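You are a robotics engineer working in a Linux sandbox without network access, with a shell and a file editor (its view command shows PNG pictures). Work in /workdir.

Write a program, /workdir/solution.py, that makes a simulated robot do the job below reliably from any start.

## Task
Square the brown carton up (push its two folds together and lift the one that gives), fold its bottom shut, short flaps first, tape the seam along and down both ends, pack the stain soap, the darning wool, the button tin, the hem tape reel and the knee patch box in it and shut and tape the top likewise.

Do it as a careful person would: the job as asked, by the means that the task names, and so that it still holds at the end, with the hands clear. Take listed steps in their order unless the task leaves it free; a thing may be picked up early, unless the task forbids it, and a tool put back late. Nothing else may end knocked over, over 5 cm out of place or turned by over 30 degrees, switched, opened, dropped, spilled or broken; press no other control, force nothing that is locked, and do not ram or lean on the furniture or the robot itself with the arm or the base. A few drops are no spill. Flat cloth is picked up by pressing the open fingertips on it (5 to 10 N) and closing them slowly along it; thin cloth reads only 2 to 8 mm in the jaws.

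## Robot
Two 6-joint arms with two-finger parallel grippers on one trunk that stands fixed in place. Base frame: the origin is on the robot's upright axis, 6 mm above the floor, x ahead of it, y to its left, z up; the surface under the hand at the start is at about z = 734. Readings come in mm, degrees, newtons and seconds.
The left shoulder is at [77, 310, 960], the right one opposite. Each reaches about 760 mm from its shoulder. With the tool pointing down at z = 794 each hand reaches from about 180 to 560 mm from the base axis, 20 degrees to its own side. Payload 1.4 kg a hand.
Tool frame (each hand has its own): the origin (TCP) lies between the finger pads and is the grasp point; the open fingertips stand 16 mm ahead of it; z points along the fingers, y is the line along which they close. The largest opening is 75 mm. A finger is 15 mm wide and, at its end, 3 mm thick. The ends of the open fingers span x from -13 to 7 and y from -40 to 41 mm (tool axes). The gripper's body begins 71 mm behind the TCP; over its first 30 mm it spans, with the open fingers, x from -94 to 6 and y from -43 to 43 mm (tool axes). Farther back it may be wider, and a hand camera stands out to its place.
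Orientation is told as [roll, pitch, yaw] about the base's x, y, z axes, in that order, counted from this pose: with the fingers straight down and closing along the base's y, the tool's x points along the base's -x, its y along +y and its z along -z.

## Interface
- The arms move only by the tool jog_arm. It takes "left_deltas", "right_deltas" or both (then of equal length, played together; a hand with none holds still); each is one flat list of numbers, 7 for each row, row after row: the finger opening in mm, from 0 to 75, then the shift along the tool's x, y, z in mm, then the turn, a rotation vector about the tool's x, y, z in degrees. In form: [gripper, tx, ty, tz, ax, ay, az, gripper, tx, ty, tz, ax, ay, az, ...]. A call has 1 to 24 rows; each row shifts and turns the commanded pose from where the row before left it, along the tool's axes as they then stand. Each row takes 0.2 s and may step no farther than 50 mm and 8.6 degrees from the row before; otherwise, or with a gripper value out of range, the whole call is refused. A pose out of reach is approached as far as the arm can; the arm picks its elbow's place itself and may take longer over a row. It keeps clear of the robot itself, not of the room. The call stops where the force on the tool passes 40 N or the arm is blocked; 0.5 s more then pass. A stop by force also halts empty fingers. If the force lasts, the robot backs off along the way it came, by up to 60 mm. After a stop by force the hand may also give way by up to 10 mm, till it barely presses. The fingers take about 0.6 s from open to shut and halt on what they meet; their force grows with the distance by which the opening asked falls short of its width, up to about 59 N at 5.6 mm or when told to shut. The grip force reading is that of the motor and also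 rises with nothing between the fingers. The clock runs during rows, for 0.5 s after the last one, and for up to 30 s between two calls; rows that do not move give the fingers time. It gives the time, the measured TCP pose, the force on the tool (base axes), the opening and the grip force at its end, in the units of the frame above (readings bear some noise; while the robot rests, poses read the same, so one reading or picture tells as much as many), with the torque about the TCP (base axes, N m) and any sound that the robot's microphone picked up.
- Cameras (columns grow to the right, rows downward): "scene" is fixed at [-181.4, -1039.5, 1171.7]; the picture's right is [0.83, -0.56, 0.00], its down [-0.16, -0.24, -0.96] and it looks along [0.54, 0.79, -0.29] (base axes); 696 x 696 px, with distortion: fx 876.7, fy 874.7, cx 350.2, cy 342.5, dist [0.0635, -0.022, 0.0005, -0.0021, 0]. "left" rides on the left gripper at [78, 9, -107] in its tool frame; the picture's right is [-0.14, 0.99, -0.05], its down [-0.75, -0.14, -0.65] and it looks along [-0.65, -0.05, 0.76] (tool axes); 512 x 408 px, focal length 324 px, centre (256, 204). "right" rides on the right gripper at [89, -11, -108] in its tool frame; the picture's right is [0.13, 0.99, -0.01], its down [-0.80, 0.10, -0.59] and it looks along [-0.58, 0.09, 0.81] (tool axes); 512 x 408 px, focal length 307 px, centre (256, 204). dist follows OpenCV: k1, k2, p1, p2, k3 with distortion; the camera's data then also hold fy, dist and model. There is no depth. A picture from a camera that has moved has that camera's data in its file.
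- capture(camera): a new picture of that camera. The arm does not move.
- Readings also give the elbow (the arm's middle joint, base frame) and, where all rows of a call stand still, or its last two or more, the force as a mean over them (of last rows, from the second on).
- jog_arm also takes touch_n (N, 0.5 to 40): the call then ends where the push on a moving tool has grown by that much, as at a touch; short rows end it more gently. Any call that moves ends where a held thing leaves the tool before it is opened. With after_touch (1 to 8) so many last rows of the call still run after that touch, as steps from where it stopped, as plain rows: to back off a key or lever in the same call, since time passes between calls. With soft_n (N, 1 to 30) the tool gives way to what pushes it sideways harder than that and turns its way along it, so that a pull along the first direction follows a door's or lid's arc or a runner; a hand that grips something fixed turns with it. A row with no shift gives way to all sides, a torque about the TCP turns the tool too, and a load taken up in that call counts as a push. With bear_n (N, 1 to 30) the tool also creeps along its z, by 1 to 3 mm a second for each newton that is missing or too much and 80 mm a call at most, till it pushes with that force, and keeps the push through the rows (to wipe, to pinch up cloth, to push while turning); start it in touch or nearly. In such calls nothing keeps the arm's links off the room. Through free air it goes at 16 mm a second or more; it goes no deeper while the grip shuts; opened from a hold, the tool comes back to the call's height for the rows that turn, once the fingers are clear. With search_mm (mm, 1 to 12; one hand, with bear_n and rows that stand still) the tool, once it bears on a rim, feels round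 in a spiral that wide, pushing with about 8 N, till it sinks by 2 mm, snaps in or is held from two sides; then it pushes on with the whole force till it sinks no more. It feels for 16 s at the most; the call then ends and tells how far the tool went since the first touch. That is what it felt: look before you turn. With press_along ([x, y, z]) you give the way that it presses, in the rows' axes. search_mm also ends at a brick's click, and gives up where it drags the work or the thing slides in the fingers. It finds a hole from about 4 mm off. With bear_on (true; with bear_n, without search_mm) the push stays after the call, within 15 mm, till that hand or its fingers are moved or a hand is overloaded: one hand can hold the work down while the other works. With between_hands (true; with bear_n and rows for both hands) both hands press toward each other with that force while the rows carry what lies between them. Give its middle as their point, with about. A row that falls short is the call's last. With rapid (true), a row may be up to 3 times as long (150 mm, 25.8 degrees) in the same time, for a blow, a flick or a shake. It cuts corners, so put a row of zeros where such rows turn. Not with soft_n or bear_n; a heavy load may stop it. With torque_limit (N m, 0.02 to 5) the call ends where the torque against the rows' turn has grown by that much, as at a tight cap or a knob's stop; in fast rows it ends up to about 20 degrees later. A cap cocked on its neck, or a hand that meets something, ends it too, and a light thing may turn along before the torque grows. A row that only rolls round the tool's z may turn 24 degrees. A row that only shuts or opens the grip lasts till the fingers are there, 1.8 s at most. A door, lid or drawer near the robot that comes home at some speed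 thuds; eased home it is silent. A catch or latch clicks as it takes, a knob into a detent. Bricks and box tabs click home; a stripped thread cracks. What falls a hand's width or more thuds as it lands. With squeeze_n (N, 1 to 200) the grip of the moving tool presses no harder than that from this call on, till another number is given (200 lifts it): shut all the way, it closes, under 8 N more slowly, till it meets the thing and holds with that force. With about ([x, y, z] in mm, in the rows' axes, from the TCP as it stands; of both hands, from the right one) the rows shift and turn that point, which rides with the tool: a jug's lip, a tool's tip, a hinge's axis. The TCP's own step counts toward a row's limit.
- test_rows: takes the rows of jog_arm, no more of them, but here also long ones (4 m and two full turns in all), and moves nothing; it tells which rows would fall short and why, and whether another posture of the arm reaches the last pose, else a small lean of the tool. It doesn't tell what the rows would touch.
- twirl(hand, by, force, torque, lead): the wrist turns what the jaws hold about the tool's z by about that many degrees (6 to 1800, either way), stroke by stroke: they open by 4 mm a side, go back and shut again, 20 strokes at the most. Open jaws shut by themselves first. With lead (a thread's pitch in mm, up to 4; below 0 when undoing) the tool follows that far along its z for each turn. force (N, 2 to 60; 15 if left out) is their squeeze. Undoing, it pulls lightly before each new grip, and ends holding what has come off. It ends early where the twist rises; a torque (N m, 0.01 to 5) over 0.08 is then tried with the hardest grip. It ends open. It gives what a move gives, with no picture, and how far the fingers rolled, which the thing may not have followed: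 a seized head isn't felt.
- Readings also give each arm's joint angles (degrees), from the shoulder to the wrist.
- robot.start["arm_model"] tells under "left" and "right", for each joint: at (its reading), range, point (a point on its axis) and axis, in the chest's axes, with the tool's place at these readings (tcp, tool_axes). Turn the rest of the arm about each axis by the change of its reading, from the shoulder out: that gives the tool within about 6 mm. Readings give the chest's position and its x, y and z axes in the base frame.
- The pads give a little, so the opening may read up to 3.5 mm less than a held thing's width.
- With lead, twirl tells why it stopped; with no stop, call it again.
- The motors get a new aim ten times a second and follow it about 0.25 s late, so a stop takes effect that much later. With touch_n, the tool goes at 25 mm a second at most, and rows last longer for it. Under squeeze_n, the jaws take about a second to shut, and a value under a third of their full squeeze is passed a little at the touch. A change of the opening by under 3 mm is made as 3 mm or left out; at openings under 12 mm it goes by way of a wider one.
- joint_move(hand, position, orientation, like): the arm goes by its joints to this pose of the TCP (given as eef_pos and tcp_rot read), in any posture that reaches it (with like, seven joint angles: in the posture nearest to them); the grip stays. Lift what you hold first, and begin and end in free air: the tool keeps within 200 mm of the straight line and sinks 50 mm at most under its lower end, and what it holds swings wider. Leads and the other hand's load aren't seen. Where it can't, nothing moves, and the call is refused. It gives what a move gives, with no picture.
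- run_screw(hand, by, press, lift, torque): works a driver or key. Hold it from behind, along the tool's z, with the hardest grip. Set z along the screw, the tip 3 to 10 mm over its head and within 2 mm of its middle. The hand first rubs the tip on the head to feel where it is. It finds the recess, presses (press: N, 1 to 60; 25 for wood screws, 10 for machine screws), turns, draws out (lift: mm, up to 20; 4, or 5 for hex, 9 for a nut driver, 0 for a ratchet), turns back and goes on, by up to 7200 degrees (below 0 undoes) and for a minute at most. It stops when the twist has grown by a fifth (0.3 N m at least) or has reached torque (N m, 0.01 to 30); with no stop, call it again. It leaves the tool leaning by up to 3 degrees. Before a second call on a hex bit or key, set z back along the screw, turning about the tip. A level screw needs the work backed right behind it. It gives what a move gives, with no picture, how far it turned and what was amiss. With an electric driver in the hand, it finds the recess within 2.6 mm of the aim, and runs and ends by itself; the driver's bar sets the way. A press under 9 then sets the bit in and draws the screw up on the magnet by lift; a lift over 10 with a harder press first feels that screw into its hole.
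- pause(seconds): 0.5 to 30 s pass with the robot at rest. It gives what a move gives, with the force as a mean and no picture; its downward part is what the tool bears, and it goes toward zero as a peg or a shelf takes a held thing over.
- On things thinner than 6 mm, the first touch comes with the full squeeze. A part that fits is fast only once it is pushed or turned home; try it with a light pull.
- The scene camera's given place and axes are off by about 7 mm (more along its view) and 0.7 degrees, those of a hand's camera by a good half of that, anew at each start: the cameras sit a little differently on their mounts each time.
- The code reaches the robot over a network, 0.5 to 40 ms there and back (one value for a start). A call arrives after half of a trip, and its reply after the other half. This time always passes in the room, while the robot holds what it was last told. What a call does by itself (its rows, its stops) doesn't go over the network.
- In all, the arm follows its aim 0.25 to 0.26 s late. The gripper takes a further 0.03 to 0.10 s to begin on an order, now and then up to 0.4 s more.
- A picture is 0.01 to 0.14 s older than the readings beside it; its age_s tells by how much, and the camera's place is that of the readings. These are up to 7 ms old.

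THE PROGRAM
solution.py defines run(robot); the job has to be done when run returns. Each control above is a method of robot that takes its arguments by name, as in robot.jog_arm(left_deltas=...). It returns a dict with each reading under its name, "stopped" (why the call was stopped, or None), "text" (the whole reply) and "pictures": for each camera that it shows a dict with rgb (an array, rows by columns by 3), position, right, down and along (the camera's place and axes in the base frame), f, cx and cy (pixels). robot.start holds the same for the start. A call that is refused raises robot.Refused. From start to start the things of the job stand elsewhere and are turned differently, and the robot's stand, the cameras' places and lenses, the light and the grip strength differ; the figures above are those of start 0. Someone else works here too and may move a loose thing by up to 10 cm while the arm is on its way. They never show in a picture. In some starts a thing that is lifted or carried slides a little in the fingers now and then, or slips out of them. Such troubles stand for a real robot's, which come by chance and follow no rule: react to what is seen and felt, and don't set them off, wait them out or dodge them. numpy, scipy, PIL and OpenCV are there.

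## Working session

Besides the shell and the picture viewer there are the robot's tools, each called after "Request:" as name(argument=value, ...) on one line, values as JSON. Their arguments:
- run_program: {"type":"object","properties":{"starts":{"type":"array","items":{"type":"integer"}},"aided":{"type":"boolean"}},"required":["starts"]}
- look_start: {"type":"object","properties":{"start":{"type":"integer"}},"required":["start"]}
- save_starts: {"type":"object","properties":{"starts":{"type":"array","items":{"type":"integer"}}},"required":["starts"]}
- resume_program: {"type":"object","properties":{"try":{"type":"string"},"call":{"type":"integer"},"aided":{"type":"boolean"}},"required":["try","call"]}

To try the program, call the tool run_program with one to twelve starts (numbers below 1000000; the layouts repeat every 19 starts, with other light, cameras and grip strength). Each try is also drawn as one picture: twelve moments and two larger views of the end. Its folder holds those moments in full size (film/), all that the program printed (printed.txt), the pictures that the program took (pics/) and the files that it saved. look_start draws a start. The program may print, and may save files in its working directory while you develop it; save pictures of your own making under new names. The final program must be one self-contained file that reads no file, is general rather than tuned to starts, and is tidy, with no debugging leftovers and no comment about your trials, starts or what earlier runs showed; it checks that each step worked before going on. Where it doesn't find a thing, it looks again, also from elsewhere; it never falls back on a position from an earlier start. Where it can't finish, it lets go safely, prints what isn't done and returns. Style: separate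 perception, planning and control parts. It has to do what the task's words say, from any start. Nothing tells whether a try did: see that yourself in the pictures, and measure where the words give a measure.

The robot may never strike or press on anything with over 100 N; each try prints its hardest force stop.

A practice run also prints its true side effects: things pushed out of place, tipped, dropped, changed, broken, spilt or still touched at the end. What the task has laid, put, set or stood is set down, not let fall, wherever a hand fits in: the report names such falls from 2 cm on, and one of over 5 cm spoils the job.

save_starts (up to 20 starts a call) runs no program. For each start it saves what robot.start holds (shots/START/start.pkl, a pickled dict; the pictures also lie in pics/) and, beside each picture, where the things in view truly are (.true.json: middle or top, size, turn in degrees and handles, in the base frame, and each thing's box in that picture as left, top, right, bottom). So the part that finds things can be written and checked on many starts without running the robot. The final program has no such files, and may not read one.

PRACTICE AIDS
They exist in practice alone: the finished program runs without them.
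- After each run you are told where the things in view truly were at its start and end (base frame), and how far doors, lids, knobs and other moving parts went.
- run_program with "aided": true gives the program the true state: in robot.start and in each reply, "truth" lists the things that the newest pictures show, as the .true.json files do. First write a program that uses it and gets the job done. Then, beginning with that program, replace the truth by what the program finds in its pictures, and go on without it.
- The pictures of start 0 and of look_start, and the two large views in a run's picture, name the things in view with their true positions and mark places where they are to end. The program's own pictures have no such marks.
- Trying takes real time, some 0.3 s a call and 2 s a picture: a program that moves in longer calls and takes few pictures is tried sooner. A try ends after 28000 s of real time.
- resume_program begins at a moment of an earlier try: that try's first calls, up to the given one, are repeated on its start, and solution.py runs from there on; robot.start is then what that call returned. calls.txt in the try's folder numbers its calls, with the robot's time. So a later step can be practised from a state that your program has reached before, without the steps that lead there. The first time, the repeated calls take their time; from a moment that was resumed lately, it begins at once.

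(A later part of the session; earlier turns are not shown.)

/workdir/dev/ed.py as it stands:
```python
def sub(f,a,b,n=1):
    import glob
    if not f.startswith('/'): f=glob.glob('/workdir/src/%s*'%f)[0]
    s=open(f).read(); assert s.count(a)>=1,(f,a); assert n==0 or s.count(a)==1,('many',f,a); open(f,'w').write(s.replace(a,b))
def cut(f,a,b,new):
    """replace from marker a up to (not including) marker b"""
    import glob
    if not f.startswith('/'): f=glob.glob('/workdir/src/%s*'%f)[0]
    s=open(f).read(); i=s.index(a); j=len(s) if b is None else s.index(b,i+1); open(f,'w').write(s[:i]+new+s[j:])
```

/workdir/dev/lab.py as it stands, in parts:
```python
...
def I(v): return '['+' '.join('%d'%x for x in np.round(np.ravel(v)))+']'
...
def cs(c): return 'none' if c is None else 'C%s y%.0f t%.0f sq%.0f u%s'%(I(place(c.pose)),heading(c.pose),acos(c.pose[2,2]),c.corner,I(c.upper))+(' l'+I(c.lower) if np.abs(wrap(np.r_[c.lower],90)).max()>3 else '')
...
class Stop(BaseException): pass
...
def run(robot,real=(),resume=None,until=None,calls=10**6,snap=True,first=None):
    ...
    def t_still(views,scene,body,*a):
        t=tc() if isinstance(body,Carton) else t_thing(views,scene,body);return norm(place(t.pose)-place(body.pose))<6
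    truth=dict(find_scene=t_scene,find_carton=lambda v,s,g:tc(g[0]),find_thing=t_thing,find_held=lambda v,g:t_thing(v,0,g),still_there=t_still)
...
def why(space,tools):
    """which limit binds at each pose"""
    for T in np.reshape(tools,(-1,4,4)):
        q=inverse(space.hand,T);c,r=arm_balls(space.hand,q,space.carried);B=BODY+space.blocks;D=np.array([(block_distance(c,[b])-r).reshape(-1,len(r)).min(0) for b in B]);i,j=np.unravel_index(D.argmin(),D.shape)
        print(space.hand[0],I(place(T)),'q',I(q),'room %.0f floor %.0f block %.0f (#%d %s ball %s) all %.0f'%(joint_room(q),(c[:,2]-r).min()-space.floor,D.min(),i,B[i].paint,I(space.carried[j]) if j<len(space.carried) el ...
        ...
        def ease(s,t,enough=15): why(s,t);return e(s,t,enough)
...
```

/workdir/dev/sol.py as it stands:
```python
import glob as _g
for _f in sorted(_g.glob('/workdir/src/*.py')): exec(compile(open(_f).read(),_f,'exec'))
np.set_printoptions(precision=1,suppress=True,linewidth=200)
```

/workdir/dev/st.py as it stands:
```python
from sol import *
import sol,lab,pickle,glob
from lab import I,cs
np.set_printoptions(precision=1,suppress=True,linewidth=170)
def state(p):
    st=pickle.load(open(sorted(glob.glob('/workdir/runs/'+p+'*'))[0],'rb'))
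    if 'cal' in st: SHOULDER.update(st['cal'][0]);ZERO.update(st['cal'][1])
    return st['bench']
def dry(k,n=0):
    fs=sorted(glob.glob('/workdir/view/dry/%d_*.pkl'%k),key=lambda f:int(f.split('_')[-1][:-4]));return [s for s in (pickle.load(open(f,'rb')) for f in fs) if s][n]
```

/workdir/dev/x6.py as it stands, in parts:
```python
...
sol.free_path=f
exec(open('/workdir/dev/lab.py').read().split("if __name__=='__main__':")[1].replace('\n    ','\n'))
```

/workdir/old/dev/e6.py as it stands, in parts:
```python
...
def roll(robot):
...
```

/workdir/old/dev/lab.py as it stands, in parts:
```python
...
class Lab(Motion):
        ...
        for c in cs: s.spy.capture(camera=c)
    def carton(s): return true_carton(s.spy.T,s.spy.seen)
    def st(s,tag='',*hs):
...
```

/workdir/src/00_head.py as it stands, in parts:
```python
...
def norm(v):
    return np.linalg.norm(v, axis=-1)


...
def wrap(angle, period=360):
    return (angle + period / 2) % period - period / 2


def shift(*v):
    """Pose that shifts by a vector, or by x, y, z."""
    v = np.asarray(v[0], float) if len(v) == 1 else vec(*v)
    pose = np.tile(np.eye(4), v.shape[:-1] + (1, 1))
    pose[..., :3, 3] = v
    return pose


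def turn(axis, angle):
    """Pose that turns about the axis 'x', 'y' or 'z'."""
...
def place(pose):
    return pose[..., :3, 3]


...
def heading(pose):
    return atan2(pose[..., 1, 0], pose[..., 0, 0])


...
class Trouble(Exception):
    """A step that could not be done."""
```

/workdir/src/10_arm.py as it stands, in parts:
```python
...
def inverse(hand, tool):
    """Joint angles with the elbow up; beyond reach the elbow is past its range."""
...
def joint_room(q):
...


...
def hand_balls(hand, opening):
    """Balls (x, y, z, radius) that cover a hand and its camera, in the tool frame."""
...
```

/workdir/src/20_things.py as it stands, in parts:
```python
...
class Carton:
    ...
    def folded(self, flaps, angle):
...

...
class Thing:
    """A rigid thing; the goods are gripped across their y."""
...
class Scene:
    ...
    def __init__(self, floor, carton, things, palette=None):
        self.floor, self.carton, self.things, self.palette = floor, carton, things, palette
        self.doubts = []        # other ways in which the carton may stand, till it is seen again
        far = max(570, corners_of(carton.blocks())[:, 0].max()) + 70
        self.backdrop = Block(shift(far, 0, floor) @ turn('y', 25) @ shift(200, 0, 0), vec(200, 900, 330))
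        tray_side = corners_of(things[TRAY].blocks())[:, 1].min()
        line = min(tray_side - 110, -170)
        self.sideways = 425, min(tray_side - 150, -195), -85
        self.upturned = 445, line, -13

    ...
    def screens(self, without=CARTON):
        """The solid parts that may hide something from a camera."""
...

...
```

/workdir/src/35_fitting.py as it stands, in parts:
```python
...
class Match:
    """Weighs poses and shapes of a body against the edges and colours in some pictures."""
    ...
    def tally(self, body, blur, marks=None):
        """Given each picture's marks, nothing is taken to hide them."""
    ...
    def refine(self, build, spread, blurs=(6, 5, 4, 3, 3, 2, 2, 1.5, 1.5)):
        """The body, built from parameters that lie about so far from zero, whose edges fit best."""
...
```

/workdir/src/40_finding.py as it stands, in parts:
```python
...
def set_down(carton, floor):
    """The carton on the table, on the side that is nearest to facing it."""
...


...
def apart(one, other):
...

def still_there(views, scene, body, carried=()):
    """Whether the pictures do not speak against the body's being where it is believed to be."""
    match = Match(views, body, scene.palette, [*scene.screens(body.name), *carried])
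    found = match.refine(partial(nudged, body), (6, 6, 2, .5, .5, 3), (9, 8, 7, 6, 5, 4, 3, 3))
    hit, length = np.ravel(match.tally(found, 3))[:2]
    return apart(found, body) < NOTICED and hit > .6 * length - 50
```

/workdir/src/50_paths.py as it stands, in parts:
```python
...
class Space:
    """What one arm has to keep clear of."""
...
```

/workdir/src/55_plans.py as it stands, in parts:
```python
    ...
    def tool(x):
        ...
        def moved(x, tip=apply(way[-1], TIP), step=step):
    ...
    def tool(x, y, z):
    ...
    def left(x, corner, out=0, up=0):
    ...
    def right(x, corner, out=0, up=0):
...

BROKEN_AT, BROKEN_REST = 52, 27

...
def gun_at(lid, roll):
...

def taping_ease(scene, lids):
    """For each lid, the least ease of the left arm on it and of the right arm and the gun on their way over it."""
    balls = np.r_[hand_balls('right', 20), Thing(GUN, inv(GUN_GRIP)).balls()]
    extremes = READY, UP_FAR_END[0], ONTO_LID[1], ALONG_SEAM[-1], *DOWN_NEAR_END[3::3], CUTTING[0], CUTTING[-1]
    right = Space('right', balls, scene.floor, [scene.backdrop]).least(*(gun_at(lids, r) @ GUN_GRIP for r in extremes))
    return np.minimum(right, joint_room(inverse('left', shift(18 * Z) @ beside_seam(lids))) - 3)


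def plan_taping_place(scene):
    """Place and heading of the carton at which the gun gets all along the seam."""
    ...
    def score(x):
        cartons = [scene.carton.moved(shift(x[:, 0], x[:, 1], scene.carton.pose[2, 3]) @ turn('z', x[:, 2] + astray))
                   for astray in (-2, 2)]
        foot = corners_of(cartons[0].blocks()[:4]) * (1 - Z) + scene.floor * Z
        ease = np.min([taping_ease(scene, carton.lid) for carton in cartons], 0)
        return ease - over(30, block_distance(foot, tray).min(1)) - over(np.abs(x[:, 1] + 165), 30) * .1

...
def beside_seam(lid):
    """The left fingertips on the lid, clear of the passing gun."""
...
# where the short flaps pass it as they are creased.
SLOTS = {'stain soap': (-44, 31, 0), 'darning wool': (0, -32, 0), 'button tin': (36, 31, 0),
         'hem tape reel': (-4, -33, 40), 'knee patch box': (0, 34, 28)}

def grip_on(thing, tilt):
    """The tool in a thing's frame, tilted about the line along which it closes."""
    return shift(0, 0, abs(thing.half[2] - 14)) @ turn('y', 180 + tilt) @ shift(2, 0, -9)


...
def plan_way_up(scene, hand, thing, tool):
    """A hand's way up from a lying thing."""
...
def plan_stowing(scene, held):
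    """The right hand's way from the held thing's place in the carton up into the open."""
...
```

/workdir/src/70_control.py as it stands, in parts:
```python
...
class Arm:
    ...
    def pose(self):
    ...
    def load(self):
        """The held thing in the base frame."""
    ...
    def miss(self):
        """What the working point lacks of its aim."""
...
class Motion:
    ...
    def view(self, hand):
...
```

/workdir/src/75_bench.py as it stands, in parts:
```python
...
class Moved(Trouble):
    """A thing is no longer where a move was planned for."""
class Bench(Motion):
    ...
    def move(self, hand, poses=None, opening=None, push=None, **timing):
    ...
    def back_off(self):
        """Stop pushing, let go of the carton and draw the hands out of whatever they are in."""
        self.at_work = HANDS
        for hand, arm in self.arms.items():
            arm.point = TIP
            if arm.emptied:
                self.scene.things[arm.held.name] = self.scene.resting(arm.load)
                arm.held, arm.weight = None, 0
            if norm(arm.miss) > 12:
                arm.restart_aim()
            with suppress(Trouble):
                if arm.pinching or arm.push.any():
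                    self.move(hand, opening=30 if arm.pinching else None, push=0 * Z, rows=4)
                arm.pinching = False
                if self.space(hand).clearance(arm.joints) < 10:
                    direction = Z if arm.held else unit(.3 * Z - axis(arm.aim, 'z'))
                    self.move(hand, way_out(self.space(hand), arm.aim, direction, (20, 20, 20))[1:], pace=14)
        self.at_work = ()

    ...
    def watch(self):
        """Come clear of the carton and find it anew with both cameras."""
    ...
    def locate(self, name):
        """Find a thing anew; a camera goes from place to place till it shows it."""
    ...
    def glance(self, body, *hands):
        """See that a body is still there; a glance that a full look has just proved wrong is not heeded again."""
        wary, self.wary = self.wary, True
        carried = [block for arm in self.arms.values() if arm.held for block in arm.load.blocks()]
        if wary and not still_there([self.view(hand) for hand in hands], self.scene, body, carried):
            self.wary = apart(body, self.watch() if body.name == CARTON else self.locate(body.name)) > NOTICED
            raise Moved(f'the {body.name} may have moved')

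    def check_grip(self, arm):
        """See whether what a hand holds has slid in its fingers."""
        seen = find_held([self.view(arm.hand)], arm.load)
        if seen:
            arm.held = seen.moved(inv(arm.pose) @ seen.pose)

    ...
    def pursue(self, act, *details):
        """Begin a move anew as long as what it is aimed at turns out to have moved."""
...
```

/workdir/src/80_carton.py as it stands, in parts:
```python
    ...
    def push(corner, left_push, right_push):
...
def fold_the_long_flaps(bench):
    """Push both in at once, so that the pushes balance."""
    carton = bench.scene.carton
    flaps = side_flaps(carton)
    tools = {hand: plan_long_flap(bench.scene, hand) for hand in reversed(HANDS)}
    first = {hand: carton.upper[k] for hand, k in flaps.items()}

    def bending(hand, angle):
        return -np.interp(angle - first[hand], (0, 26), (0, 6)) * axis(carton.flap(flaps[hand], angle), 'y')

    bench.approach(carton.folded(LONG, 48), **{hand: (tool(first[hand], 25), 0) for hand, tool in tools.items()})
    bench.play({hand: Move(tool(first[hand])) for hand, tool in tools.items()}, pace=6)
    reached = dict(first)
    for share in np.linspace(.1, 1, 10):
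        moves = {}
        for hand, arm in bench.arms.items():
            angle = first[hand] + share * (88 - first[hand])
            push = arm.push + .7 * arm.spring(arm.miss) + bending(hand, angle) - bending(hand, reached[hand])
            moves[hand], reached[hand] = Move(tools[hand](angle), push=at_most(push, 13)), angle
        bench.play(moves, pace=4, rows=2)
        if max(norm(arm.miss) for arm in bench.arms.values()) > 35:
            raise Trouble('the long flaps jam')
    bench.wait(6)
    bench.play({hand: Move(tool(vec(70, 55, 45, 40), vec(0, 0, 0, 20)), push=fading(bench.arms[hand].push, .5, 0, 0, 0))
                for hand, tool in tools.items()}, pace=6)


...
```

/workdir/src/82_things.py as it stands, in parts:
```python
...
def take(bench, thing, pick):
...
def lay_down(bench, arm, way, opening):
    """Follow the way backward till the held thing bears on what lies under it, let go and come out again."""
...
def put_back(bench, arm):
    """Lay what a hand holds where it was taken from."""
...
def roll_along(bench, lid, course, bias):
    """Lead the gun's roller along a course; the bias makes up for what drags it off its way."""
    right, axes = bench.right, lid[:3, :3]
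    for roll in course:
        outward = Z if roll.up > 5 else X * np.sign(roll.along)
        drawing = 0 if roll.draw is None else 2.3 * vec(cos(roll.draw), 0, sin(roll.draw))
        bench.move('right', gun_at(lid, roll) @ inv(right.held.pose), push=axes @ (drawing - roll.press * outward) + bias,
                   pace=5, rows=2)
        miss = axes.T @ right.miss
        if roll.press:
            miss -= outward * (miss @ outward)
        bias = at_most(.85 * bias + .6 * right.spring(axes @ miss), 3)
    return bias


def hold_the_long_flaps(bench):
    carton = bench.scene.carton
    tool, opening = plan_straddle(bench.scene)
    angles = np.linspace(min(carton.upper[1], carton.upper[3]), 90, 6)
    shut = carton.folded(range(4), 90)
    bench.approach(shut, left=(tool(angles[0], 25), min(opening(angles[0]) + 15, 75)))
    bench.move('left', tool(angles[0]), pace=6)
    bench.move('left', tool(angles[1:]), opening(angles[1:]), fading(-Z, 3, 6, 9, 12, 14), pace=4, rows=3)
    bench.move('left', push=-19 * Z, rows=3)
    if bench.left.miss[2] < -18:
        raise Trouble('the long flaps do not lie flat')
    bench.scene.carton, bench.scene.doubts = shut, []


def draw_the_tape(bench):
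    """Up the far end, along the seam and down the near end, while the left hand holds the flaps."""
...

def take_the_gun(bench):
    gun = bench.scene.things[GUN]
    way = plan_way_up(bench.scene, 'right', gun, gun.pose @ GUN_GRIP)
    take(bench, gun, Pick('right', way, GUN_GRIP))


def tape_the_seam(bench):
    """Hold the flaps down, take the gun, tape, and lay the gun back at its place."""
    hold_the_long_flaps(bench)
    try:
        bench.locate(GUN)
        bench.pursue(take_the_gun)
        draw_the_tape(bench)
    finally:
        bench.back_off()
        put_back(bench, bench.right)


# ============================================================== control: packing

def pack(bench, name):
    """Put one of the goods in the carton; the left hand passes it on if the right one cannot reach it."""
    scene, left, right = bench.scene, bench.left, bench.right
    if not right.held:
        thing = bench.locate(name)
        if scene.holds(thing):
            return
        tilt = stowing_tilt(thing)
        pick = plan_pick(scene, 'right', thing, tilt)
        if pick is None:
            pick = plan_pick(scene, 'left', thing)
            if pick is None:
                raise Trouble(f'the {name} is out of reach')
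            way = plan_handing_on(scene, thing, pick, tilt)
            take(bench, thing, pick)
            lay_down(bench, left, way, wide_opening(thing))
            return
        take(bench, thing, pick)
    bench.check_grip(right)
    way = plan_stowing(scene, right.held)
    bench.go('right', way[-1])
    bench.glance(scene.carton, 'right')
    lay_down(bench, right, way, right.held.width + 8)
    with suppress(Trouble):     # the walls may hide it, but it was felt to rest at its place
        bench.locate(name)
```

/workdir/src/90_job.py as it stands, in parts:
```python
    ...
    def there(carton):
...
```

```bash
cd /workdir; dev/g 075 93 255 325 | grep -v "^ *true" | grep -vE "go:|park:|break_a" | head -64
```

```text
260 == find_carton C[467 -166 852] y-176 t1 u[87 25 89 25] 
MARK 260 foldlong_flaps
266 == stillre True 
267 fold:193 C[470 -163 857] y-176 u[90 28 91 28] R[469 -220 960] m[1 1 -2] F[1 1 -1] g0 L[467 -110 957] m[0 -2 0] F[0 0 0] g0
268 fold:201 C[471 -164 857] y-176 u[90 36 91 35] L[468 -117 952] m[0 -1 3] F[0 -2 0] g0 R[469 -211 955] m[1 -2 0] F[0 1 -1] g0
269 fold:201 C[471 -164 857] y-176 u[90 41 91 41] L[469 -122 949] m[0 -1 2] F[0 -3 -1] g0 R[469 -206 951] m[1 -1 0] F[1 2 -2] g0
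270 fold:201 C[471 -164 857] y-176 u[90 47 91 47] L[468 -129 944] m[0 0 3] F[0 -3 -2] g0 R[468 -202 946] m[1 -1 1] F[1 3 -4] g0
271 fold:201 C[471 -165 857] y-176 u[90 53 91 55] L[469 -135 938] m[0 1 5] F[0 -3 -3] g0 R[468 -197 941] m[1 -1 2] F[1 3 -4] g0
272 fold:201 C[471 -165 857] y-176 u[90 58 91 58] L[469 -136 936] m[1 -1 2] F[0 -3 -3] g0 R[467 -195 937] m[1 1 1] F[1 3 -4] g0
273 fold:201 C[471 -165 857] y-176 u[90 64 91 64] L[469 -139 930] m[1 -2 2] F[0 -3 -4] g0 R[467 -191 931] m[1 1 1] F[1 2 -5] g0
274 fold:201 C[472 -165 857] y-176 u[90 71 91 70] L[468 -142 925] m[1 -2 1] F[1 -3 -4] g0 R[466 -188 925] m[1 1 1] F[1 1 -4] g0
275 fold:201 C[472 -165 857] y-176 u[90 78 91 78] L[468 -145 918] m[2 -2 2] F[1 -2 -4] g0 R[466 -187 918] m[1 2 2] F[0 1 -4] g0
276 fold:201 C[472 -165 857] y-176 u[90 84 91 87] L[468 -146 908] m[1 -2 5] F[1 -2 -4] g0 R[466 -186 913] m[1 2 1] F[1 1 -4] g0
277 fold:201 C[472 -165 857] y-176 u[90 90 91 90] L[469 -146 905] m[1 -3 2] F[1 -3 -4] g0 R[466 -186 906] m[1 3 2] F[2 1 -5] g0
279 fold:205 C[472 -166 857] y-176 u[90 52 91 52] R[472 -222 963] m[-1 1 0] F[0 0 0] g0 L[468 -109 962] m[0 -1 0] F[0 0 0] g0
280 back_off:65 L[465 -76 1012] m[0 0 0] F[0 1 0] g0
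281 back_off:65 R[465 -253 1012] m[-2 -1 1] F[-1 -1 0] g0
287 == find_carton C[470 -166 852] y-176 t1 u[90 54 89 52] 
MARK 287 step
MARK 287 tapeseam
291 == stillre True 
292 hold:78 C[472 -166 857] y-176 u[90 53 91 55] L[472 -167 949] m[0 1 -4] F[1 -1 -2] g67
293 hold:79 C[473 -165 857] y-176 u[90 90 91 90] L[473 -172 917] m[-2 5 -13] F[2 -1 -17] g20
294 hold:80 C[473 -165 857] y-176 u[91 90 91 90] L[472 -173 918] m[-1 7 -13] F[2 -1 -23] g20
296 == find_thing [394 -624 756] y-24 
298 == stillre True 
299 take:7 R[352 -623 741] m[1 -2 -1] F[0 0 -1] g55
300 take:8 R[351 -623 738] m[2 -1 2] F[1 0 -1] g55
301 take:11 R[352 -625 739] m[1 0 2] F[0 0 1] g22
302 take:18 R[353 -625 740] m[0 0 5] F[-2 2 6] g22 held[3 2 1]
303 take:18 R[350 -619 746] m[3 -5 3] F[0 0 6] g22 held[2 2 1]
304 take:19 R[354 -623 821] m[-1 -2 0] F[0 0 4] g22 held[1 2 1]
307 == find_held None 
308 roll_alo:63 R[611 -153 837] m[-3 -4 14] F[-1 -1 6] g22 held[-6 2 3]
309 roll_alo:63 R[603 -154 868] m[-8 -4 -17] F[-3 -2 7] g22 held[-4 1 5]
310 roll_alo:63 C[472 -165 857] y-176 u[91 90 91 90] R[602 -155 869] m[-6 -3 -18] F[-6 -1 4] g22 held[-4 2 5]
311 roll_alo:63 C[472 -163 857] y-176 u[91 90 91 90] R[601 -154 875] m[-6 -4 -15] F[-5 0 4] g22 held[-6 2 4]
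312 roll_alo:63 R[605 -151 869] m[-9 -7 2] F[-3 0 3] g22 held[-7 2 2]
312 roll_alo:63 R[605 -151 869] m[-9 -7 2] F[-3 0 3] g22 held[-7 2 2]
313 back_off:61 C[464 -163 857] y-175 u[90 81 91 84] L[476 -174 924] m[-4 1 -7] F[0 0 -3] g20
  # 314 ['left hand out of reach, approached as far as the arm can: row 1 (row 1: the arm would meet the other arm; short by 5.0 mm and 1.0 degrees)']
315 back_off:65 C[460 -162 857] y-175 u[90 66 91 62] L[466 -180 940] m[4 2 0] F[1 0 0] g20
316 back_off:65 C[457 -162 857] y-175 u[90 65 91 61] R[579 -137 1096] m[-2 1 -1] F[1 1 4] g22 held[-3 2 5]
317 == find_held [607 -155 1066] y4 
320 lay_down:25 R[347 -622 769] m[6 -2 4] F[1 0 5] g22 held[3 4 2]
321 lay_down:27 R[353 -629 740] m[0 6 -2] F[1 1 5] g22 held[3 2 2]
322 lay_down:29 R[354 -630 740] m[-1 7 -2] F[1 1 -3] g22 held[3 3 2]
323 lay_down:35 R[353 -632 741] m[0 9 -1] F[0 1 1] g22 held[4 5 1]
324 lay_down:37 R[353 -632 741] m[0 9 -1] F[0 1 1] g55
325 lay_down:38 R[350 -625 816] m[3 2 2] F[0 0 0] g55
!! Setback: the right arm cannot reach.
```

```bash
cd /workdir; cp -r src old/src_ctx12; cat > /tmp/a.py <<'E'
from st import *
b=state('075_start93/s_0287');sc=b['scene']
balls = np.r_[hand_balls('right', 20), Thing(GUN, inv(GUN_GRIP)).balls()]
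sp=Space('right', balls, sc.floor, [sc.backdrop])
course=[READY]+UP_FAR_END+ONTO_LID+ALONG_SEAM+DOWN_NEAR_END+CUTTING+AWAY
print([ (int(r.along),int(r.up)) for r in course])
for z in (852,783):
  for x,y,h in ((470,-166,184),(470,-166,178),(455,-166,178),(440,-166,178),(500,-190,178),(485,-190,178)):
    c=sc.carton.moved(shift(x,y,z)@turn('z',h))
    print(z,x,y,h,I([sp.ease(gun_at(c.lid,r)@GUN_GRIP) for r in course]), I(joint_room(inverse('left', shift(18 * Z) @ beside_seam(c.lid))) - 3))
E
dev/py /tmp/a.py
```

```text
[(-142, -5), (-138, -51), (-125, -51), (-125, -51), (-125, -42), (-125, -31), (-125, -20), (-125, -10), (-125, 5), (-120, 22), (-108, 24), (-103, 12), (-100, 12), (-85, 12), (-70, 12), (-70, 12), (-55, 12), (-30, 12), (0, 12), (30, 12), (60, 12), (85, 12), (100, 12), (106, 12), (120, 12), (134, 4), (135, -8), (125, -12), (125, -15), (125, -28), (125, -40), (125, -50), (125, -54), (125, -56), (125, -58), (125, -59), (145, 10), (100, 60)]
852 470 -166 184 [5 8 11 11 8 4 -4 4 6 11 15 15 15 15 15 15 15 15 15 15 15 15 15 15 15 15 15 15 15 15 15 15 15 15 15 15 12 15] [47]
852 470 -166 178 [15 15 15 15 15 15 15 15 15 15 15 15 15 15 15 15 15 15 15 15 15 15 15 14 12 11 11 11 11 11 10 9 15 15 15 15 14 15] [42]
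852 455 -166 178 [15 15 15 15 15 15 15 15 15 15 15 15 15 15 15 15 15 15 15 15 15 15 14 12 11 11 12 11 11 11 9 8 14 15 15 15 12 15] [47]
852 440 -166 178 [15 15 15 15 15 15 15 15 15 15 15 15 15 15 15 15 15 15 15 15 15 15 11 11 11 13 12 13 13 11 9 8 12 15 15 15 11 15] [52]
852 500 -190 178 [-15 -13 4 4 -2 -15 -20 -14 -1 13 15 15 15 15 15 15 15 15 15 15 15 15 15 15 15 15 15 15 15 15 15 15 15 15 15 15 15 15] [20]
852 485 -190 178 [11 13 15 15 14 10 5 10 12 15 15 15 15 15 15 15 15 15 15 15 15 15 15 15 15 15 15 15 15 15 15 15 15 15 15 15 15 15] [28]
783 470 -166 184 [15 15 15 15 15 15 15 15 15 15 15 15 15 15 15 15 15 15 15 15 15 15 15 15 15 15 13 13 11 -2 -9 -10 15 15 15 15 15 15] [55]
783 470 -166 178 [15 15 15 15 15 15 15 15 15 15 15 15 15 15 15 15 15 15 15 15 15 12 9 7 5 3 -2 -4 -7 -18 -21 -19 3 11 15 15 12 15] [50]
783 455 -166 178 [15 15 15 15 15 15 15 15 15 15 15 15 15 15 15 15 15 15 15 15 15 11 8 6 5 3 0 -5 -8 -21 -29 -32 1 8 15 15 11 15] [55]
783 440 -166 178 [15 15 15 15 15 15 15 15 15 15 15 15 15 15 15 15 15 15 15 15 15 9 7 5 4 -10 -11 -3 -6 -19 -28 -34 -7 6 15 15 11 15] [59]
783 500 -190 178 [15 15 15 15 15 15 15 15 15 15 15 15 15 15 15 15 15 15 15 15 15 15 15 14 13 10 8 8 8 5 5 4 12 15 15 15 15 15] [32]
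783 485 -190 178 [15 15 15 15 15 15 15 15 15 15 15 15 15 15 15 15 15 15 15 15 15 15 15 13 12 10 7 7 7 4 3 3 10 15 15 15 15 15] [38]
```

```bash
cd /workdir; dev/g 075 75 419 520 "lay_down|find_thing|true \[|MARK|!!" | head -64
```

```text
MARK 419 stain soap
421 == find_thing [417 55 756] y-2 
      true [422 54 760] y-2
      true [421 56 831] y-2 was [421 57 828] y-2
437 lay_down:25 C[428 -267 792] y-88 u[0 1 -1 -1] R[452 -221 776] m[6 -2 3] F[-1 -1 3] g45 held[3 0 5]
438 lay_down:27 R[461 -223 755] m[-3 -1 -1] F[-1 -1 4] g45 held[3 -2 5]
439 lay_down:29 R[460 -223 754] m[-3 0 0] F[-1 -1 1] g45 held[4 -2 4]
440 lay_down:35 R[461 -224 754] m[-3 0 0] F[-1 -1 4] g45 held[4 -1 5]
441 lay_down:37 C[431 -266 792] y-88 u[0 1 -1 -1] R[460 -223 754] m[-3 0 0] F[-1 -1 4] g53
443 lay_down:38 R[458 -220 952] m[-1 0 2] F[-1 0 2] g53
445 == find_thing None 
      true [465 -234 761] y95
447 == find_thing [461 -235 757] y94 
      true [465 -234 761] y95
MARK 447 darning wool
451 == find_thing [476 -27 761] y-45 
      true [481 -29 766] y-46
      true [479 -26 844] y-45 was [477 -28 839] y-45
468 lay_down:25 R[407 -278 783] m[3 -1 1] F[0 -1 3] g48 held[3 0 7]
469 lay_down:27 C[432 -266 792] y-88 u[0 -1 -1 -1] R[415 -282 765] m[-12 -1 -5] F[-1 -1 1] g48 held[4 2 7]
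470 lay_down:29 R[419 -285 762] m[-16 2 -3] F[-1 0 0] g48 held[3 3 6]
471 lay_down:35 R[418 -285 762] m[-15 3 0] F[-2 -1 5] g48 held[4 3 7]
472 lay_down:37 R[418 -285 762] m[-15 3 0] F[-2 -1 5] g58
474 lay_down:38 R[409 -279 959] m[0 -1 1] F[-1 -1 2] g58
476 == find_thing None 
      true [418 -278 766] y-85
480 == find_thing None 
      true [418 -278 766] y-85
482 == find_thing [415 -279 761] y-85 
      true [418 -278 766] y-85
MARK 482 button tin
486 == find_thing [388 -17 755] y-14 
      true [393 -18 759] y-11
      true [394 -16 834] y-14 was [391 -14 831] y-14
!! Setback: the carton may have moved.
MARK 506 button tin
      true [280 -351 1004] y54 was [283 -353 1002] y54
513 lay_down:25 C[432 -266 792] y-88 u[0 -2 -1 -1] R[469 -305 793] m[-4 -2 -15] F[2 0 -6] g52 held[3 1 7]
514 lay_down:27 C[432 -266 792] y-88 u[0 -9 -1 -1] R[475 -306 793] m[-9 0 -41] F[5 -1 -16] g52 held[3 4 6]
515 lay_down:29 R[474 -307 790] m[-8 0 -38] F[5 -1 -20] g52 held[4 4 9]
517 lay_down:32 C[432 -266 792] y-88 u[0 -2 -1 -1] R[465 -309 950] m[0 2 3] F[-1 0 2] g52 held[0 5 6]
!! Setback: the button tin met something on its way down.
MARK 517 button tin
      true [462 -299 962] y-87 was [463 -304 956] y-87
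```

```bash
cd /workdir; ls runs/075_start69 | grep -v "^[ds]_"; for r in 072_start42 075_start69 075_start70 075_start73 075_start79; do echo "== $r"; grep -A1 -E "find_thing \[[0-9]+ -[5-7][0-9][0-9]" runs/$r/log.txt | grep true | tr -d '\n'; echo; done; dev/g 072 42 740 900 "take:|lay_down|find_held|true \[|!!" | head -40
```

```text
calls.txt
film
film.png
lag.txt
log.txt
pics
printed.txt
solution.py
== 072_start42

== 075_start69
      true [488 -538 763] y15      true [488 -538 763] y15      true [497 -540 763] y16
== 075_start70
      true [511 -516 770] y5      true [512 -518 770] y3      true [519 -522 770] y4
== 075_start73
      true [442 -524 759] y-30      true [441 -524 759] y-30      true [448 -535 759] y-30
== 075_start79
      true [356 -615 769] y-3      true [356 -615 769] y-3      true [369 -619 769] y-2      true [360 -638 769] y0
      true [556 -465 763] y32
801 take:7 R[530 -499 749] m[1 -1 -5] F[1 0 -1] g55
802 take:8 R[530 -500 744] m[1 0 -1] F[1 0 -2] g55
803 take:11 R[531 -500 743] m[-1 0 0] F[0 0 1] g22
804 take:18 R[532 -500 745] m[-2 0 3] F[-1 0 4] g22 held[3 1 2]
805 take:18 R[529 -499 746] m[2 -2 7] F[-1 0 7] g22 held[3 2 2]
806 take:19 R[534 -500 828] m[-3 -1 -4] F[1 0 4] g22 held[2 2 2]
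810 == find_held [627 -206 980] y-1 
      true [626 -202 986] y1 was [625 -206 980] y-1
854 == find_held None 
      true [342 -195 1035] y-0 was [339 -201 1037] y-1
857 lay_down:25 R[528 -502 780] m[4 1 -1] F[1 1 6] g22 held[9 4 3]
858 lay_down:27 R[532 -506 748] m[0 4 -4] F[1 1 6] g22 held[10 5 3]
859 lay_down:29 R[532 -507 745] m[0 5 -1] F[1 1 -4] g22 held[10 6 4]
860 lay_down:35 R[532 -507 746] m[-1 5 -1] F[1 1 0] g22 held[9 6 3]
861 lay_down:37 R[532 -507 746] m[-1 5 -1] F[1 1 0] g55
862 lay_down:38 R[533 -504 824] m[-2 3 0] F[0 0 0] g55
!! The carton is packed and sealed.
```

```bash
cd /workdir; cat > /tmp/a.py <<'E'
from st import *
import os
for d in sorted(glob.glob('runs/0[67]*')):
    fs=sorted(glob.glob(d+'/d_*_find_thing.pkl')+glob.glob(d+'/d_*_find_carton.pkl'))
    out=[]
    import re
    L=open(d+'/log.txt').read() if os.path.exists(d+'/log.txt') else ''
    for f in fs:
        if 'thing' not in f: continue
        try: a,t=pickle.load(open(f,'rb'))
        except Exception as e: continue
        g=a[2]
        if t is not None and norm((place(t.pose)-place(g.pose))[:2])>22: out.append((f.split('d_')[1][:4],g.name[:8],I(place(t.pose)-place(g.pose)),int(wrap(heading(t.pose)-heading(g.pose)))))
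    if out: print(d,out)
E
dev/py /tmp/a.py; du -sh runs; df -h /workdir | tail -1
```

```text
runs/060_start19 [('0063', 'knee pat', '[-94 21 3]', 52)]
runs/060_start20 [('0062', 'knee pat', '[-92 55 4]', -34)]
runs/060_start21 [('0064', 'knee pat', '[100 6 5]', -6)]
runs/060_start22 [('0063', 'knee pat', '[-88 44 1]', 41)]
runs/061_start20 [('0062', 'knee pat', '[-92 56 5]', -34)]
runs/061_start21 [('0064', 'knee pat', '[100 5 4]', -6)]
runs/061_start22 [('0063', 'knee pat', '[-88 44 1]', 41)]
runs/061_start23 [('0063', 'knee pat', '[-61 43 1]', 10)]
runs/061_start24 [('0066', 'knee pat', '[108 12 9]', 84)]
runs/061_start25 [('0062', 'knee pat', '[61 80 7]', -53)]
runs/067_start26 [('0064', 'knee pat', '[103 19 4]', 57)]
runs/067_start27 [('0062', 'knee pat', '[26 -41 4]', -7)]
runs/067_start28 [('0067', 'knee pat', '[-85 59 6]', -28)]
runs/067_start29 [('0063', 'knee pat', '[-97 50 6]', -66)]
runs/067_start30 [('0067', 'knee pat', '[33 -21 4]', -66), ('0424', 'stain so', '[-40 42 5]', 0)]
runs/067_start33 [('0063', 'knee pat', '[90 -51 4]', -71), ('0299', 'tape gun', '[-3 -23 5]', 19)]
runs/072_start36 [('0064', 'knee pat', '[-75 35 3]', 6)]
runs/072_start37 [('0062', 'knee pat', '[94 -15 3]', -51)]
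runs/072_start38 [('0064', 'knee pat', '[-98 28 4]', 53)]
runs/072_start39 [('0065', 'knee pat', '[-80 49 3]', -35)]
runs/072_start40 [('0064', 'knee pat', '[95 6 2]', -6)]
runs/072_start41 [('0062', 'knee pat', '[-97 36 1]', 41)]
runs/072_start42 [('0062', 'knee pat', '[-67 51 2]', 10)]
runs/072_start43 [('0063', 'stain so', '[-75 46 1]', 6), ('0124', 'stain so', '[-76 46 2]', 6), ('0186', 'knee pat', '[105 11 2]', 84)]
runs/073_start50 [('0062', 'knee pat', '[-89 64 4]', 39)]
runs/073_start51 [('0062', 'knee pat', '[89 2 4]', -70)]
runs/073_start55 [('0063', 'knee pat', '[-74 34 2]', 6)]
runs/073_start56 [('0064', 'knee pat', '[94 -15 4]', -51)]
runs/073_start60 [('0062', 'knee pat', '[-95 36 2]', 41)]
runs/073_start82 [('0063', 'knee pat', '[79 54 2]', -56)]
runs/074_start50 [('0062', 'knee pat', '[-90 65 5]', 39)]
runs/074_start53 [('0065', 'knee pat', '[87 -7 4]', -24)]
runs/074_start54 [('0064', 'knee pat', '[107 -9 3]', 23)]
runs/074_start56 [('0064', 'knee pat', '[94 -15 4]', -51)]
runs/074_start60 [('0062', 'knee pat', '[-95 36 1]', 41)]
runs/074_start74 [('0064', 'knee pat', '[-76 34 1]', 6)]
runs/075_start101 [('0063', 'knee pat', '[80 53 3]', -56)]
runs/075_start69 [('0064', 'knee pat', '[-89 64 4]', 39)]
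runs/075_start70 [('0062', 'knee pat', '[90 4 2]', -70)]
runs/075_start72 [('0061', 'knee pat', '[86 -7 3]', -24)]
runs/075_start73 [('0065', 'knee pat', '[107 -10 5]', 24), ('0526', 'hem tape', '[-72 4 5]', 0)]
runs/075_start75 [('0062', 'knee pat', '[94 -15 3]', -51)]
runs/075_start79 [('0063', 'knee pat', '[-97 36 3]', 41)]
runs/075_start93 [('0063', 'knee pat', '[-75 35 2]', 6)]
5.8G	runs
/dev/vda        252G  7.4G   74G  10% /
```

```bash
cd /workdir; cat > /tmp/e.py <<'E'
from ed import *
# 1, 2: holding
sub('82',"""    bench.move('left', tool(angles[0]), pace=6)
    bench.move('left', tool(angles[1:])""","""    bench.move('left', tool(angles[0]), pace=6)
    if norm(bench.left.miss) > 22:
        raise Trouble('the fingers did not get onto the long flaps')
    bench.move('left', tool(angles[1:])""")
sub('82',"bench.left.miss[2] < -18:\n        raise Trouble('the long flaps","bench.left.miss[2] < -30:\n        raise Trouble('the long flaps")
cut('82','def take_the_gun','# ============================================================== control: packing','''def take_the_gun(bench):
    """Take it where it lies; it is to go back to its first place, unless someone has moved it from there."""
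    scene, gun = bench.scene, bench.scene.things[GUN]
    if scene.gun_at_rest is None or apart(gun, scene.gun_at_rest) > 45:
        scene.gun_at_rest = gun
    take(bench, gun, Pick('right', plan_way_up(scene, 'right', gun, gun.pose @ GUN_GRIP), GUN_GRIP))
    scene.things[GUN] = scene.gun_at_rest


def tape_the_seam(bench):
    """Hold the flaps down, take the gun, tape, and lay the gun back at its place."""
    scene = bench.scene
    hold_the_long_flaps(bench)
    try:
        bench.locate(GUN)
        bench.pursue(take_the_gun)
        draw_the_tape(bench)
    finally:
        scene.doubts = [scene.carton, scene.carton.folded(LONG, SPRUNG_BACK)]
        bench.back_off()
        put_back(bench, bench.right)


''')
sub('55',"BROKEN_AT, BROKEN_REST = 52, 27","BROKEN_AT, BROKEN_REST, SPRUNG_BACK = 52, 27, 52")
sub('80',"carton.folded(LONG, 48)","carton.folded(LONG, SPRUNG_BACK)")
sub('20',"""        self.doubts = []        # other ways in which the carton may stand, till it is seen again
""","""        self.doubts = []        # other ways in which the carton may stand, till it is seen again
        self.gun_at_rest = None
""")
sub('75',"""            arm.point = TIP
            if arm.emptied:""","""            arm.point, pressing = TIP, arm.push[2] < -12
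            if arm.emptied:""")
sub('75',"direction = Z if arm.held else","direction = Z if arm.held or pressing else")
# 3: reach
sub('55','''def taping_ease(''','''def gun_hand(lid, roll, held):
    """The right hand at a point of the course; the gun leans a little more where the wrist is at its limit."""
    tools = gun_at(lid, roll._replace(lean=roll.lean + np.arange(8))) @ inv(held.pose)
    return tools[np.minimum(joint_room(inverse('right', tools)), 2).argmax()]


def taping_ease(''')
sub('55',"extremes = READY, UP_FAR_END[0], ONTO_LID[1], ALONG_SEAM[-1], *DOWN_NEAR_END[3::3], CUTTING[0], CUTTING[-1]",
 "extremes = READY, *UP_FAR_END[::5], ONTO_LID[1], ALONG_SEAM[-1], *DOWN_NEAR_END[3::3], *CUTTING[::4]")
sub('55',"""        cartons = [scene.carton.moved(shift(x[:, 0], x[:, 1], scene.carton.pose[2, 3]) @ turn('z', x[:, 2] + astray))
                   for astray in (-2, 2)]
""","""        spot = shift(x[:, 0], x[:, 1], scene.carton.pose[2, 3])
        cartons = [scene.carton.moved(spot @ shift(2 * astray * X) @ turn('z', x[:, 2] + astray)) for astray in (-3, 3)]
""")
sub('82',"""        bench.move('right', gun_at(lid, roll) @ inv(right.held.pose), push=axes @ (drawing - roll.press * outward) + bias,
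""","""        bench.move('right', gun_hand(lid, roll, right.held), push=axes @ (drawing - roll.press * outward) + bias,
""")
# 4: packing
cut('55',"SLOTS = {","\n\n\ndef grip_on","""SLOTS = {'stain soap': (-44, 31, 0), 'darning wool': (-8, -32, 0), 'button tin': (-6, -33, 40),
         'hem tape reel': (40, 33, 0), 'knee patch box': (0, 34, 28)}""")
cut('40','def still_there',None,'''def still_there(views, scene, body, carried=()):
    """The body where the pictures show it; None if they speak against its being about where it is believed to be."""
    match = Match(views, body, scene.palette, [*scene.screens(body.name), *carried])
    found = match.refine(partial(nudged, body), (6, 6, 2, .5, .5, 3), (9, 8, 7, 6, 5, 4, 3, 3))
    hit, length = np.ravel(match.tally(found, 3))[:2]
    return found if apart(found, body) < NOTICED and hit > .6 * length - 50 else None
''')
cut('75',"        if wary and not still_there","    def check_grip","""        seen = still_there([self.view(hand) for hand in hands], self.scene, body, carried) if wary else body
        if not seen:
            self.wary = apart(body, self.watch() if body.name == CARTON else self.locate(body.name)) > NOTICED
            raise Moved(f'the {body.name} may have moved')
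        return seen

""")
sub('82',"""    way = plan_stowing(scene, right.held)
    bench.go('right', way[-1])
    bench.glance(scene.carton, 'right')
    lay_down(bench, right, way, right.held.width + 8)
""","""    bench.go('right', plan_stowing(scene, right.held)[-1])
    scene.carton = set_down(bench.glance(scene.carton, 'right'), scene.floor)
    lay_down(bench, right, plan_stowing(scene, right.held), right.held.width + 8)
""")
sub('/workdir/dev/lab.py',"return norm(place(t.pose)-place(body.pose))<6","return t")
E
dev/py /tmp/e.py; dev/g 075 69 126 140 | head -30; dev/g 075 70 128 140 | head -24
```

```text
126 stand_th:109 C[515 -156 813] y-84 t90 u[1 -1 0 1] R[422 -161 900] m[2 2 1] F[5 2 -2] g60
127 pinch:147 C[524 -152 821] y-85 t84 u[1 -17 0 1] R[431 -158 919] m[-7 -1 -18] F[4 2 -3] g3
129 stand_th:111 C[425 -185 862] y-86 t1 sq84 u[1 4 0 1] R[498 -183 964] m[2 1 -18] F[1 1 -5] g3
  # 130 ["right hand out of reach, approached as far as the arm can: row 1 (row 1: the arm can't take that pose from this posture; short by 0.0 mm and 4.0 degre
132 unpinch:152 C[422 -185 861] y-86 sq84 u[1 0 0 1] R[497 -183 965] m[0 0 0] F[0 0 -1] g20
!! Setback: a move was cut short (out of reach).
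133 back_off:61 R[497 -183 965] m[0 0 0] F[0 0 0] g29
134 back_off:65 R[493 -188 1026] m[2 3 -1] F[1 1 -1] g29
136 go:44 R[309 -319 1045] m[-1 2 0] F[-1 0 1] g75
137 go:44 L[281 36 1055] m[2 -1 2] F[0 0 0] g75
139 == find_carton C[422 -187 855] y-86 sq83 u[1 0 -1 -2] 
      true C[422 -185 861] y-86 sq84 u[1 0 0 1]
MARK 139 step
MARK 139 fold_a_short_flap
140 go:44 R[411 -295 990] m[1 -1 0] F[0 0 0] g40
129 == stillre True 
      true True
130 stand_th:109 C[513 -187 820] y-83 t90 u[1 -1 0 0] R[416 -190 905] m[0 -1 -1] F[1 0 0] g60
131 pinch:147 C[514 -186 823] y-84 t87 u[1 -11 0 0] R[418 -189 911] m[-1 -2 -7] F[1 0 -1] g3
133 stand_th:111 C[425 -198 870] y-86 t1 u[1 3 0 0] R[500 -183 968] m[1 1 -13] F[0 1 -3] g3
  # 134 ["right hand out of reach, approached as far as the arm can: row 1 (row 1: the arm can't take that pose from this posture; short by 0.0 mm and 3.0 degre
136 unpinch:152 C[420 -198 868] y-85 u[1 1 0 0] R[499 -183 969] m[0 0 0] F[0 0 0] g20
!! Setback: a move was cut short (out of reach).
137 back_off:61 R[499 -183 970] m[0 0 -1] F[0 0 0] g30
138 back_off:65 C[420 -199 868] y-85 u[0 1 0 0] R[503 -207 1023] m[1 -1 1] F[0 0 0] g30
140 go:44 R[289 -284 1051] m[-1 -1 -2] F[0 0 0] g73
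```

```bash
cd /workdir; dev/py -c "
from ed import *
sub('70','norm(arm.miss) > 15 for arm in short','norm(arm.miss) > 22 for arm in short')"; time dev/dryall 19
```

```text
plain OK: 7
19 END 746 sim 1485  26s ['ot done: fold the top shut, tape the top (could not slide the carton).']
20 END 692 sim 1395  25s ['ot done: fold the top shut, tape the top (could not slide the carton).']
21 END 692 sim 1369  24s ['ot done: fold the top shut, tape the top (could not slide the carton).']
22 END 722 sim 1505  41s ['ot done: fold the top shut, tape the top (could not slide the carton).']
23 END 752 sim 1503  41s ['ot done: fold the top shut, tape the top (could not slide the carton).']
25 END 723 sim 1435  30s ['ot done: fold the top shut, tape the top (could not slide the carton).']
28 END 263 sim 507  8s ['e goods, fold the top shut, tape the top (could not slide the carton).']
29 END 728 sim 1451  26s ['ot done: fold the top shut, tape the top (could not slide the carton).']
31 END 725 sim 1448  25s ['ot done: fold the top shut, tape the top (could not slide the carton).']
32 END 733 sim 1455  26s ['ot done: fold the top shut, tape the top (could not slide the carton).']
34 END 715 sim 1430  25s ['ot done: fold the top shut, tape the top (could not slide the carton).']
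36 END 689 sim 1386  25s ['ot done: fold the top shut, tape the top (could not slide the carton).']
real	4m55.235s
user	8m46.644s
sys	0m1.087s
```

```bash
cd /workdir; cat > /tmp/a.py <<'E'
from st import *
for k in (19,20,28):
    sc=dry(k,-1);x=plan_taping_place(sc);print(k,cs(sc.carton),x,sc.upturned,sc.floor,place(sc.backdrop.pose))
    balls = np.r_[hand_balls('right', 20), Thing(GUN, inv(GUN_GRIP)).balls()]
    sp=Space('right', balls, sc.floor, [sc.backdrop])
    course=[READY]+UP_FAR_END+ONTO_LID[:2]+DOWN_NEAR_END+CUTTING
    for a in (-3,0,3):
        c=sc.carton.moved(shift(x[0]+2*a,x[1],sc.carton.pose[2,3])@turn('z',x[2]+a))
        print(I([sp.ease(gun_at(c.lid,r)@GUN_GRIP) for r in course]), I(joint_room(inverse('left', shift(18 * Z) @ beside_seam(c.lid))) - 3))
    print(taping_ease(sc,sc.carton.lid[None]))
E
dev/py /tmp/a.py; grep -E "find_carton|MARK|!!" view/dry/19.txt | tail -12
```

```text
19 C[471 -195 789] y180 t0 sq90 u[90 0 90 0] [ 474.1 -190.5  179.8] (445, -170, -13) 737.0 [945.9   0.  652.5]
[15 15 15 15 15 15 15 15 15 15 13 13 11 8 8 7 4 2 0 9 15 15 15] [45]
[15 15 15 15 15 15 15 15 15 15 14 14 14 14 14 14 5 -3 -6 15 15 15 15] [46]
[9 5 11 11 8 5 0 6 9 15 14 14 14 14 14 14 6 1 0 15 15 15 15] [46]
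[-8.9]
20 C[472 -196 789] y178 t0 sq90 u[90 0 90 0] [ 474.1 -190.5  179.8] (445, -170, -13) 737.0 [860.9   0.  652.5]
[15 15 15 15 15 15 15 15 15 15 13 13 11 8 8 7 4 2 0 9 15 15 15] [45]
[15 15 15 15 15 15 15 15 15 15 14 14 14 14 14 14 5 -3 -6 15 15 15 15] [46]
[9 5 11 11 8 5 0 6 9 15 14 14 14 14 14 14 6 1 0 15 15 15 15] [46]
[-5.8]
28 C[457 -138 874] y-177 t0 sq90 u[90 0 90 0] [ 454.6 -187.9  172.5] (445, -170, -13) 748.0 [870.8   0.  663.5]
[15 15 15 15 15 15 15 15 15 15 13 12 10 9 11 11 11 10 9 12 12 13 14] [33]
[15 15 15 15 15 15 15 15 15 15 15 15 15 15 15 15 15 13 12 15 15 15 15] [34]
[14 15 15 15 15 12 9 12 13 15 15 15 15 15 15 15 15 15 15 15 15 15 15] [35]
[2.4]
685 == find_carton C[425 -195 789] y95 t0 sq90 u[82 0 90 0]
MARK 685 crease_a_short_flap sim 1380 real 24
698 == find_carton C[425 -195 789] y95 t0 sq90 u[90 0 90 0]
MARK 698 slide_the_carton sim 1405 real 25
711 == find_carton C[471 -195 789] y180 t0 sq90 u[90 0 90 0]
MARK 711 slide_the_carton sim 1430 real 25
722 == find_carton C[471 -195 789] y180 t0 sq90 u[90 0 90 0]
MARK 722 slide_the_carton sim 1446 real 26
733 == find_carton C[471 -195 789] y180 t0 sq90 u[90 0 90 0]
MARK 733 slide_the_carton sim 1462 real 26
744 == find_carton C[471 -195 789] y180 t0 sq90 u[90 0 90 0]
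!! Not done: fold the top shut, tape the top (could not slide the carton).
```

```bash
cd /workdir; dev/py -c "
from ed import *
sub('55','for astray in (-3, 3)]','\n                   for astray in (-3, 0, 3)]');sub('55',' \n                   for astray','\n                   for astray')"; cat > /tmp/a.py <<'E'
from st import *
sc=dry(19,-1)
balls = np.r_[hand_balls('right', 20), Thing(GUN, inv(GUN_GRIP)).balls()]
sp=Space('right', balls, sc.floor, [sc.backdrop])
lab.why(sp,gun_at(sc.carton.lid,CUTTING[0])@GUN_GRIP)
print(BODY)
for z in (783,800,852,874):
  sc.carton=sc.carton.moved(shift(0,0,z-sc.carton.pose[2,3])@sc.carton.pose);print(z,plan_taping_place(sc))
  for y in (-150,-190,-230,-270):
    xs,hs=np.arange(420,521,10),np.arange(160,192,2)
    P=np.array([shift(x,y,z)@turn('z',h) for x in xs for h in hs])
    E=taping_ease(sc,sc.carton.moved(P).lid).reshape(len(xs),len(hs))
    from scipy.ndimage import minimum_filter
    M=minimum_filter(E,(3,5),mode='constant',cval=-99);i,j=np.unravel_index(M.argmax(),M.shape)
    print('   y',y,'cells>0',(E>0).sum(),'best',xs[i],hs[j],'%.0f'%M.max())
E
dev/py /tmp/a.py
```

```text
r [225 -190 945] q [-23 -15 70 34 70 39] room 15 floor 43 block -9 (#3 None ball [89 -8 -116 19]) all -9
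[Block(pose=array([[  1.,   0.,   0., -28.],
       [  0.,   1.,   0.,   0.],
       [  0.,   0.,   1., 660.],
       [  0.,   0.,   0.,   1.]]), half=array([200., 447., 200.]), paint=None, drum=False), Block(pose=array([[   1.,    0.,    0.,  -40.],
       [   0.,    1.,    0.,    0.],
       [   0.,    0.,    1., 1300.],
       [   0.,    0.,    0.,    1.]]), half=array([ 60.,  40., 500.]), paint=None, drum=False), Block(pose=array([[  1.,   0.,   0.,  60.],
       [  0.,   1.,   0., 300.],
       [  0.,   0.,   1., 920.],
       [  0.,   0.,   0.,   1.]]), half=array([ 55.,  55., 100.]), paint=None, drum=False), Block(pose=array([[   1.,    0.,    0.,   60.],
       [   0.,    1.,    0., -300.],
       [   0.,    0.,    1.,  920.],
       [   0.,    0.,    0.,    1.]]), half=array([ 55.,  55., 100.]), paint=None, drum=False)]
783 [ 469.2 -154.8  184.2]
   y -150 cells>0 12 best 450 186 -16
   y -190 cells>0 10 best 440 184 -16
   y -230 cells>0 5 best 440 182 -16
   y -270 cells>0 0 best 450 174 -16
800 [ 463.6 -177.2  181.4]
   y -150 cells>0 29 best 440 186 -10
   y -190 cells>0 22 best 460 180 -6
   y -230 cells>0 16 best 470 174 -9
   y -270 cells>0 4 best 450 174 -13
852 [ 457.2 -185.7  175.5]
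   y -150 cells>0 48 best 460 176 2
   y -190 cells>0 37 best 470 172 3
   y -230 cells>0 12 best 460 172 -9
   y -270 cells>0 0 best 440 172 -24
874 [ 452.7 -181.9  173.3]
   y -150 cells>0 41 best 440 178 3
   y -190 cells>0 33 best 460 172 2
   y -230 cells>0 10 best 450 170 -15
   y -270 cells>0 0 best 440 170 -32
```

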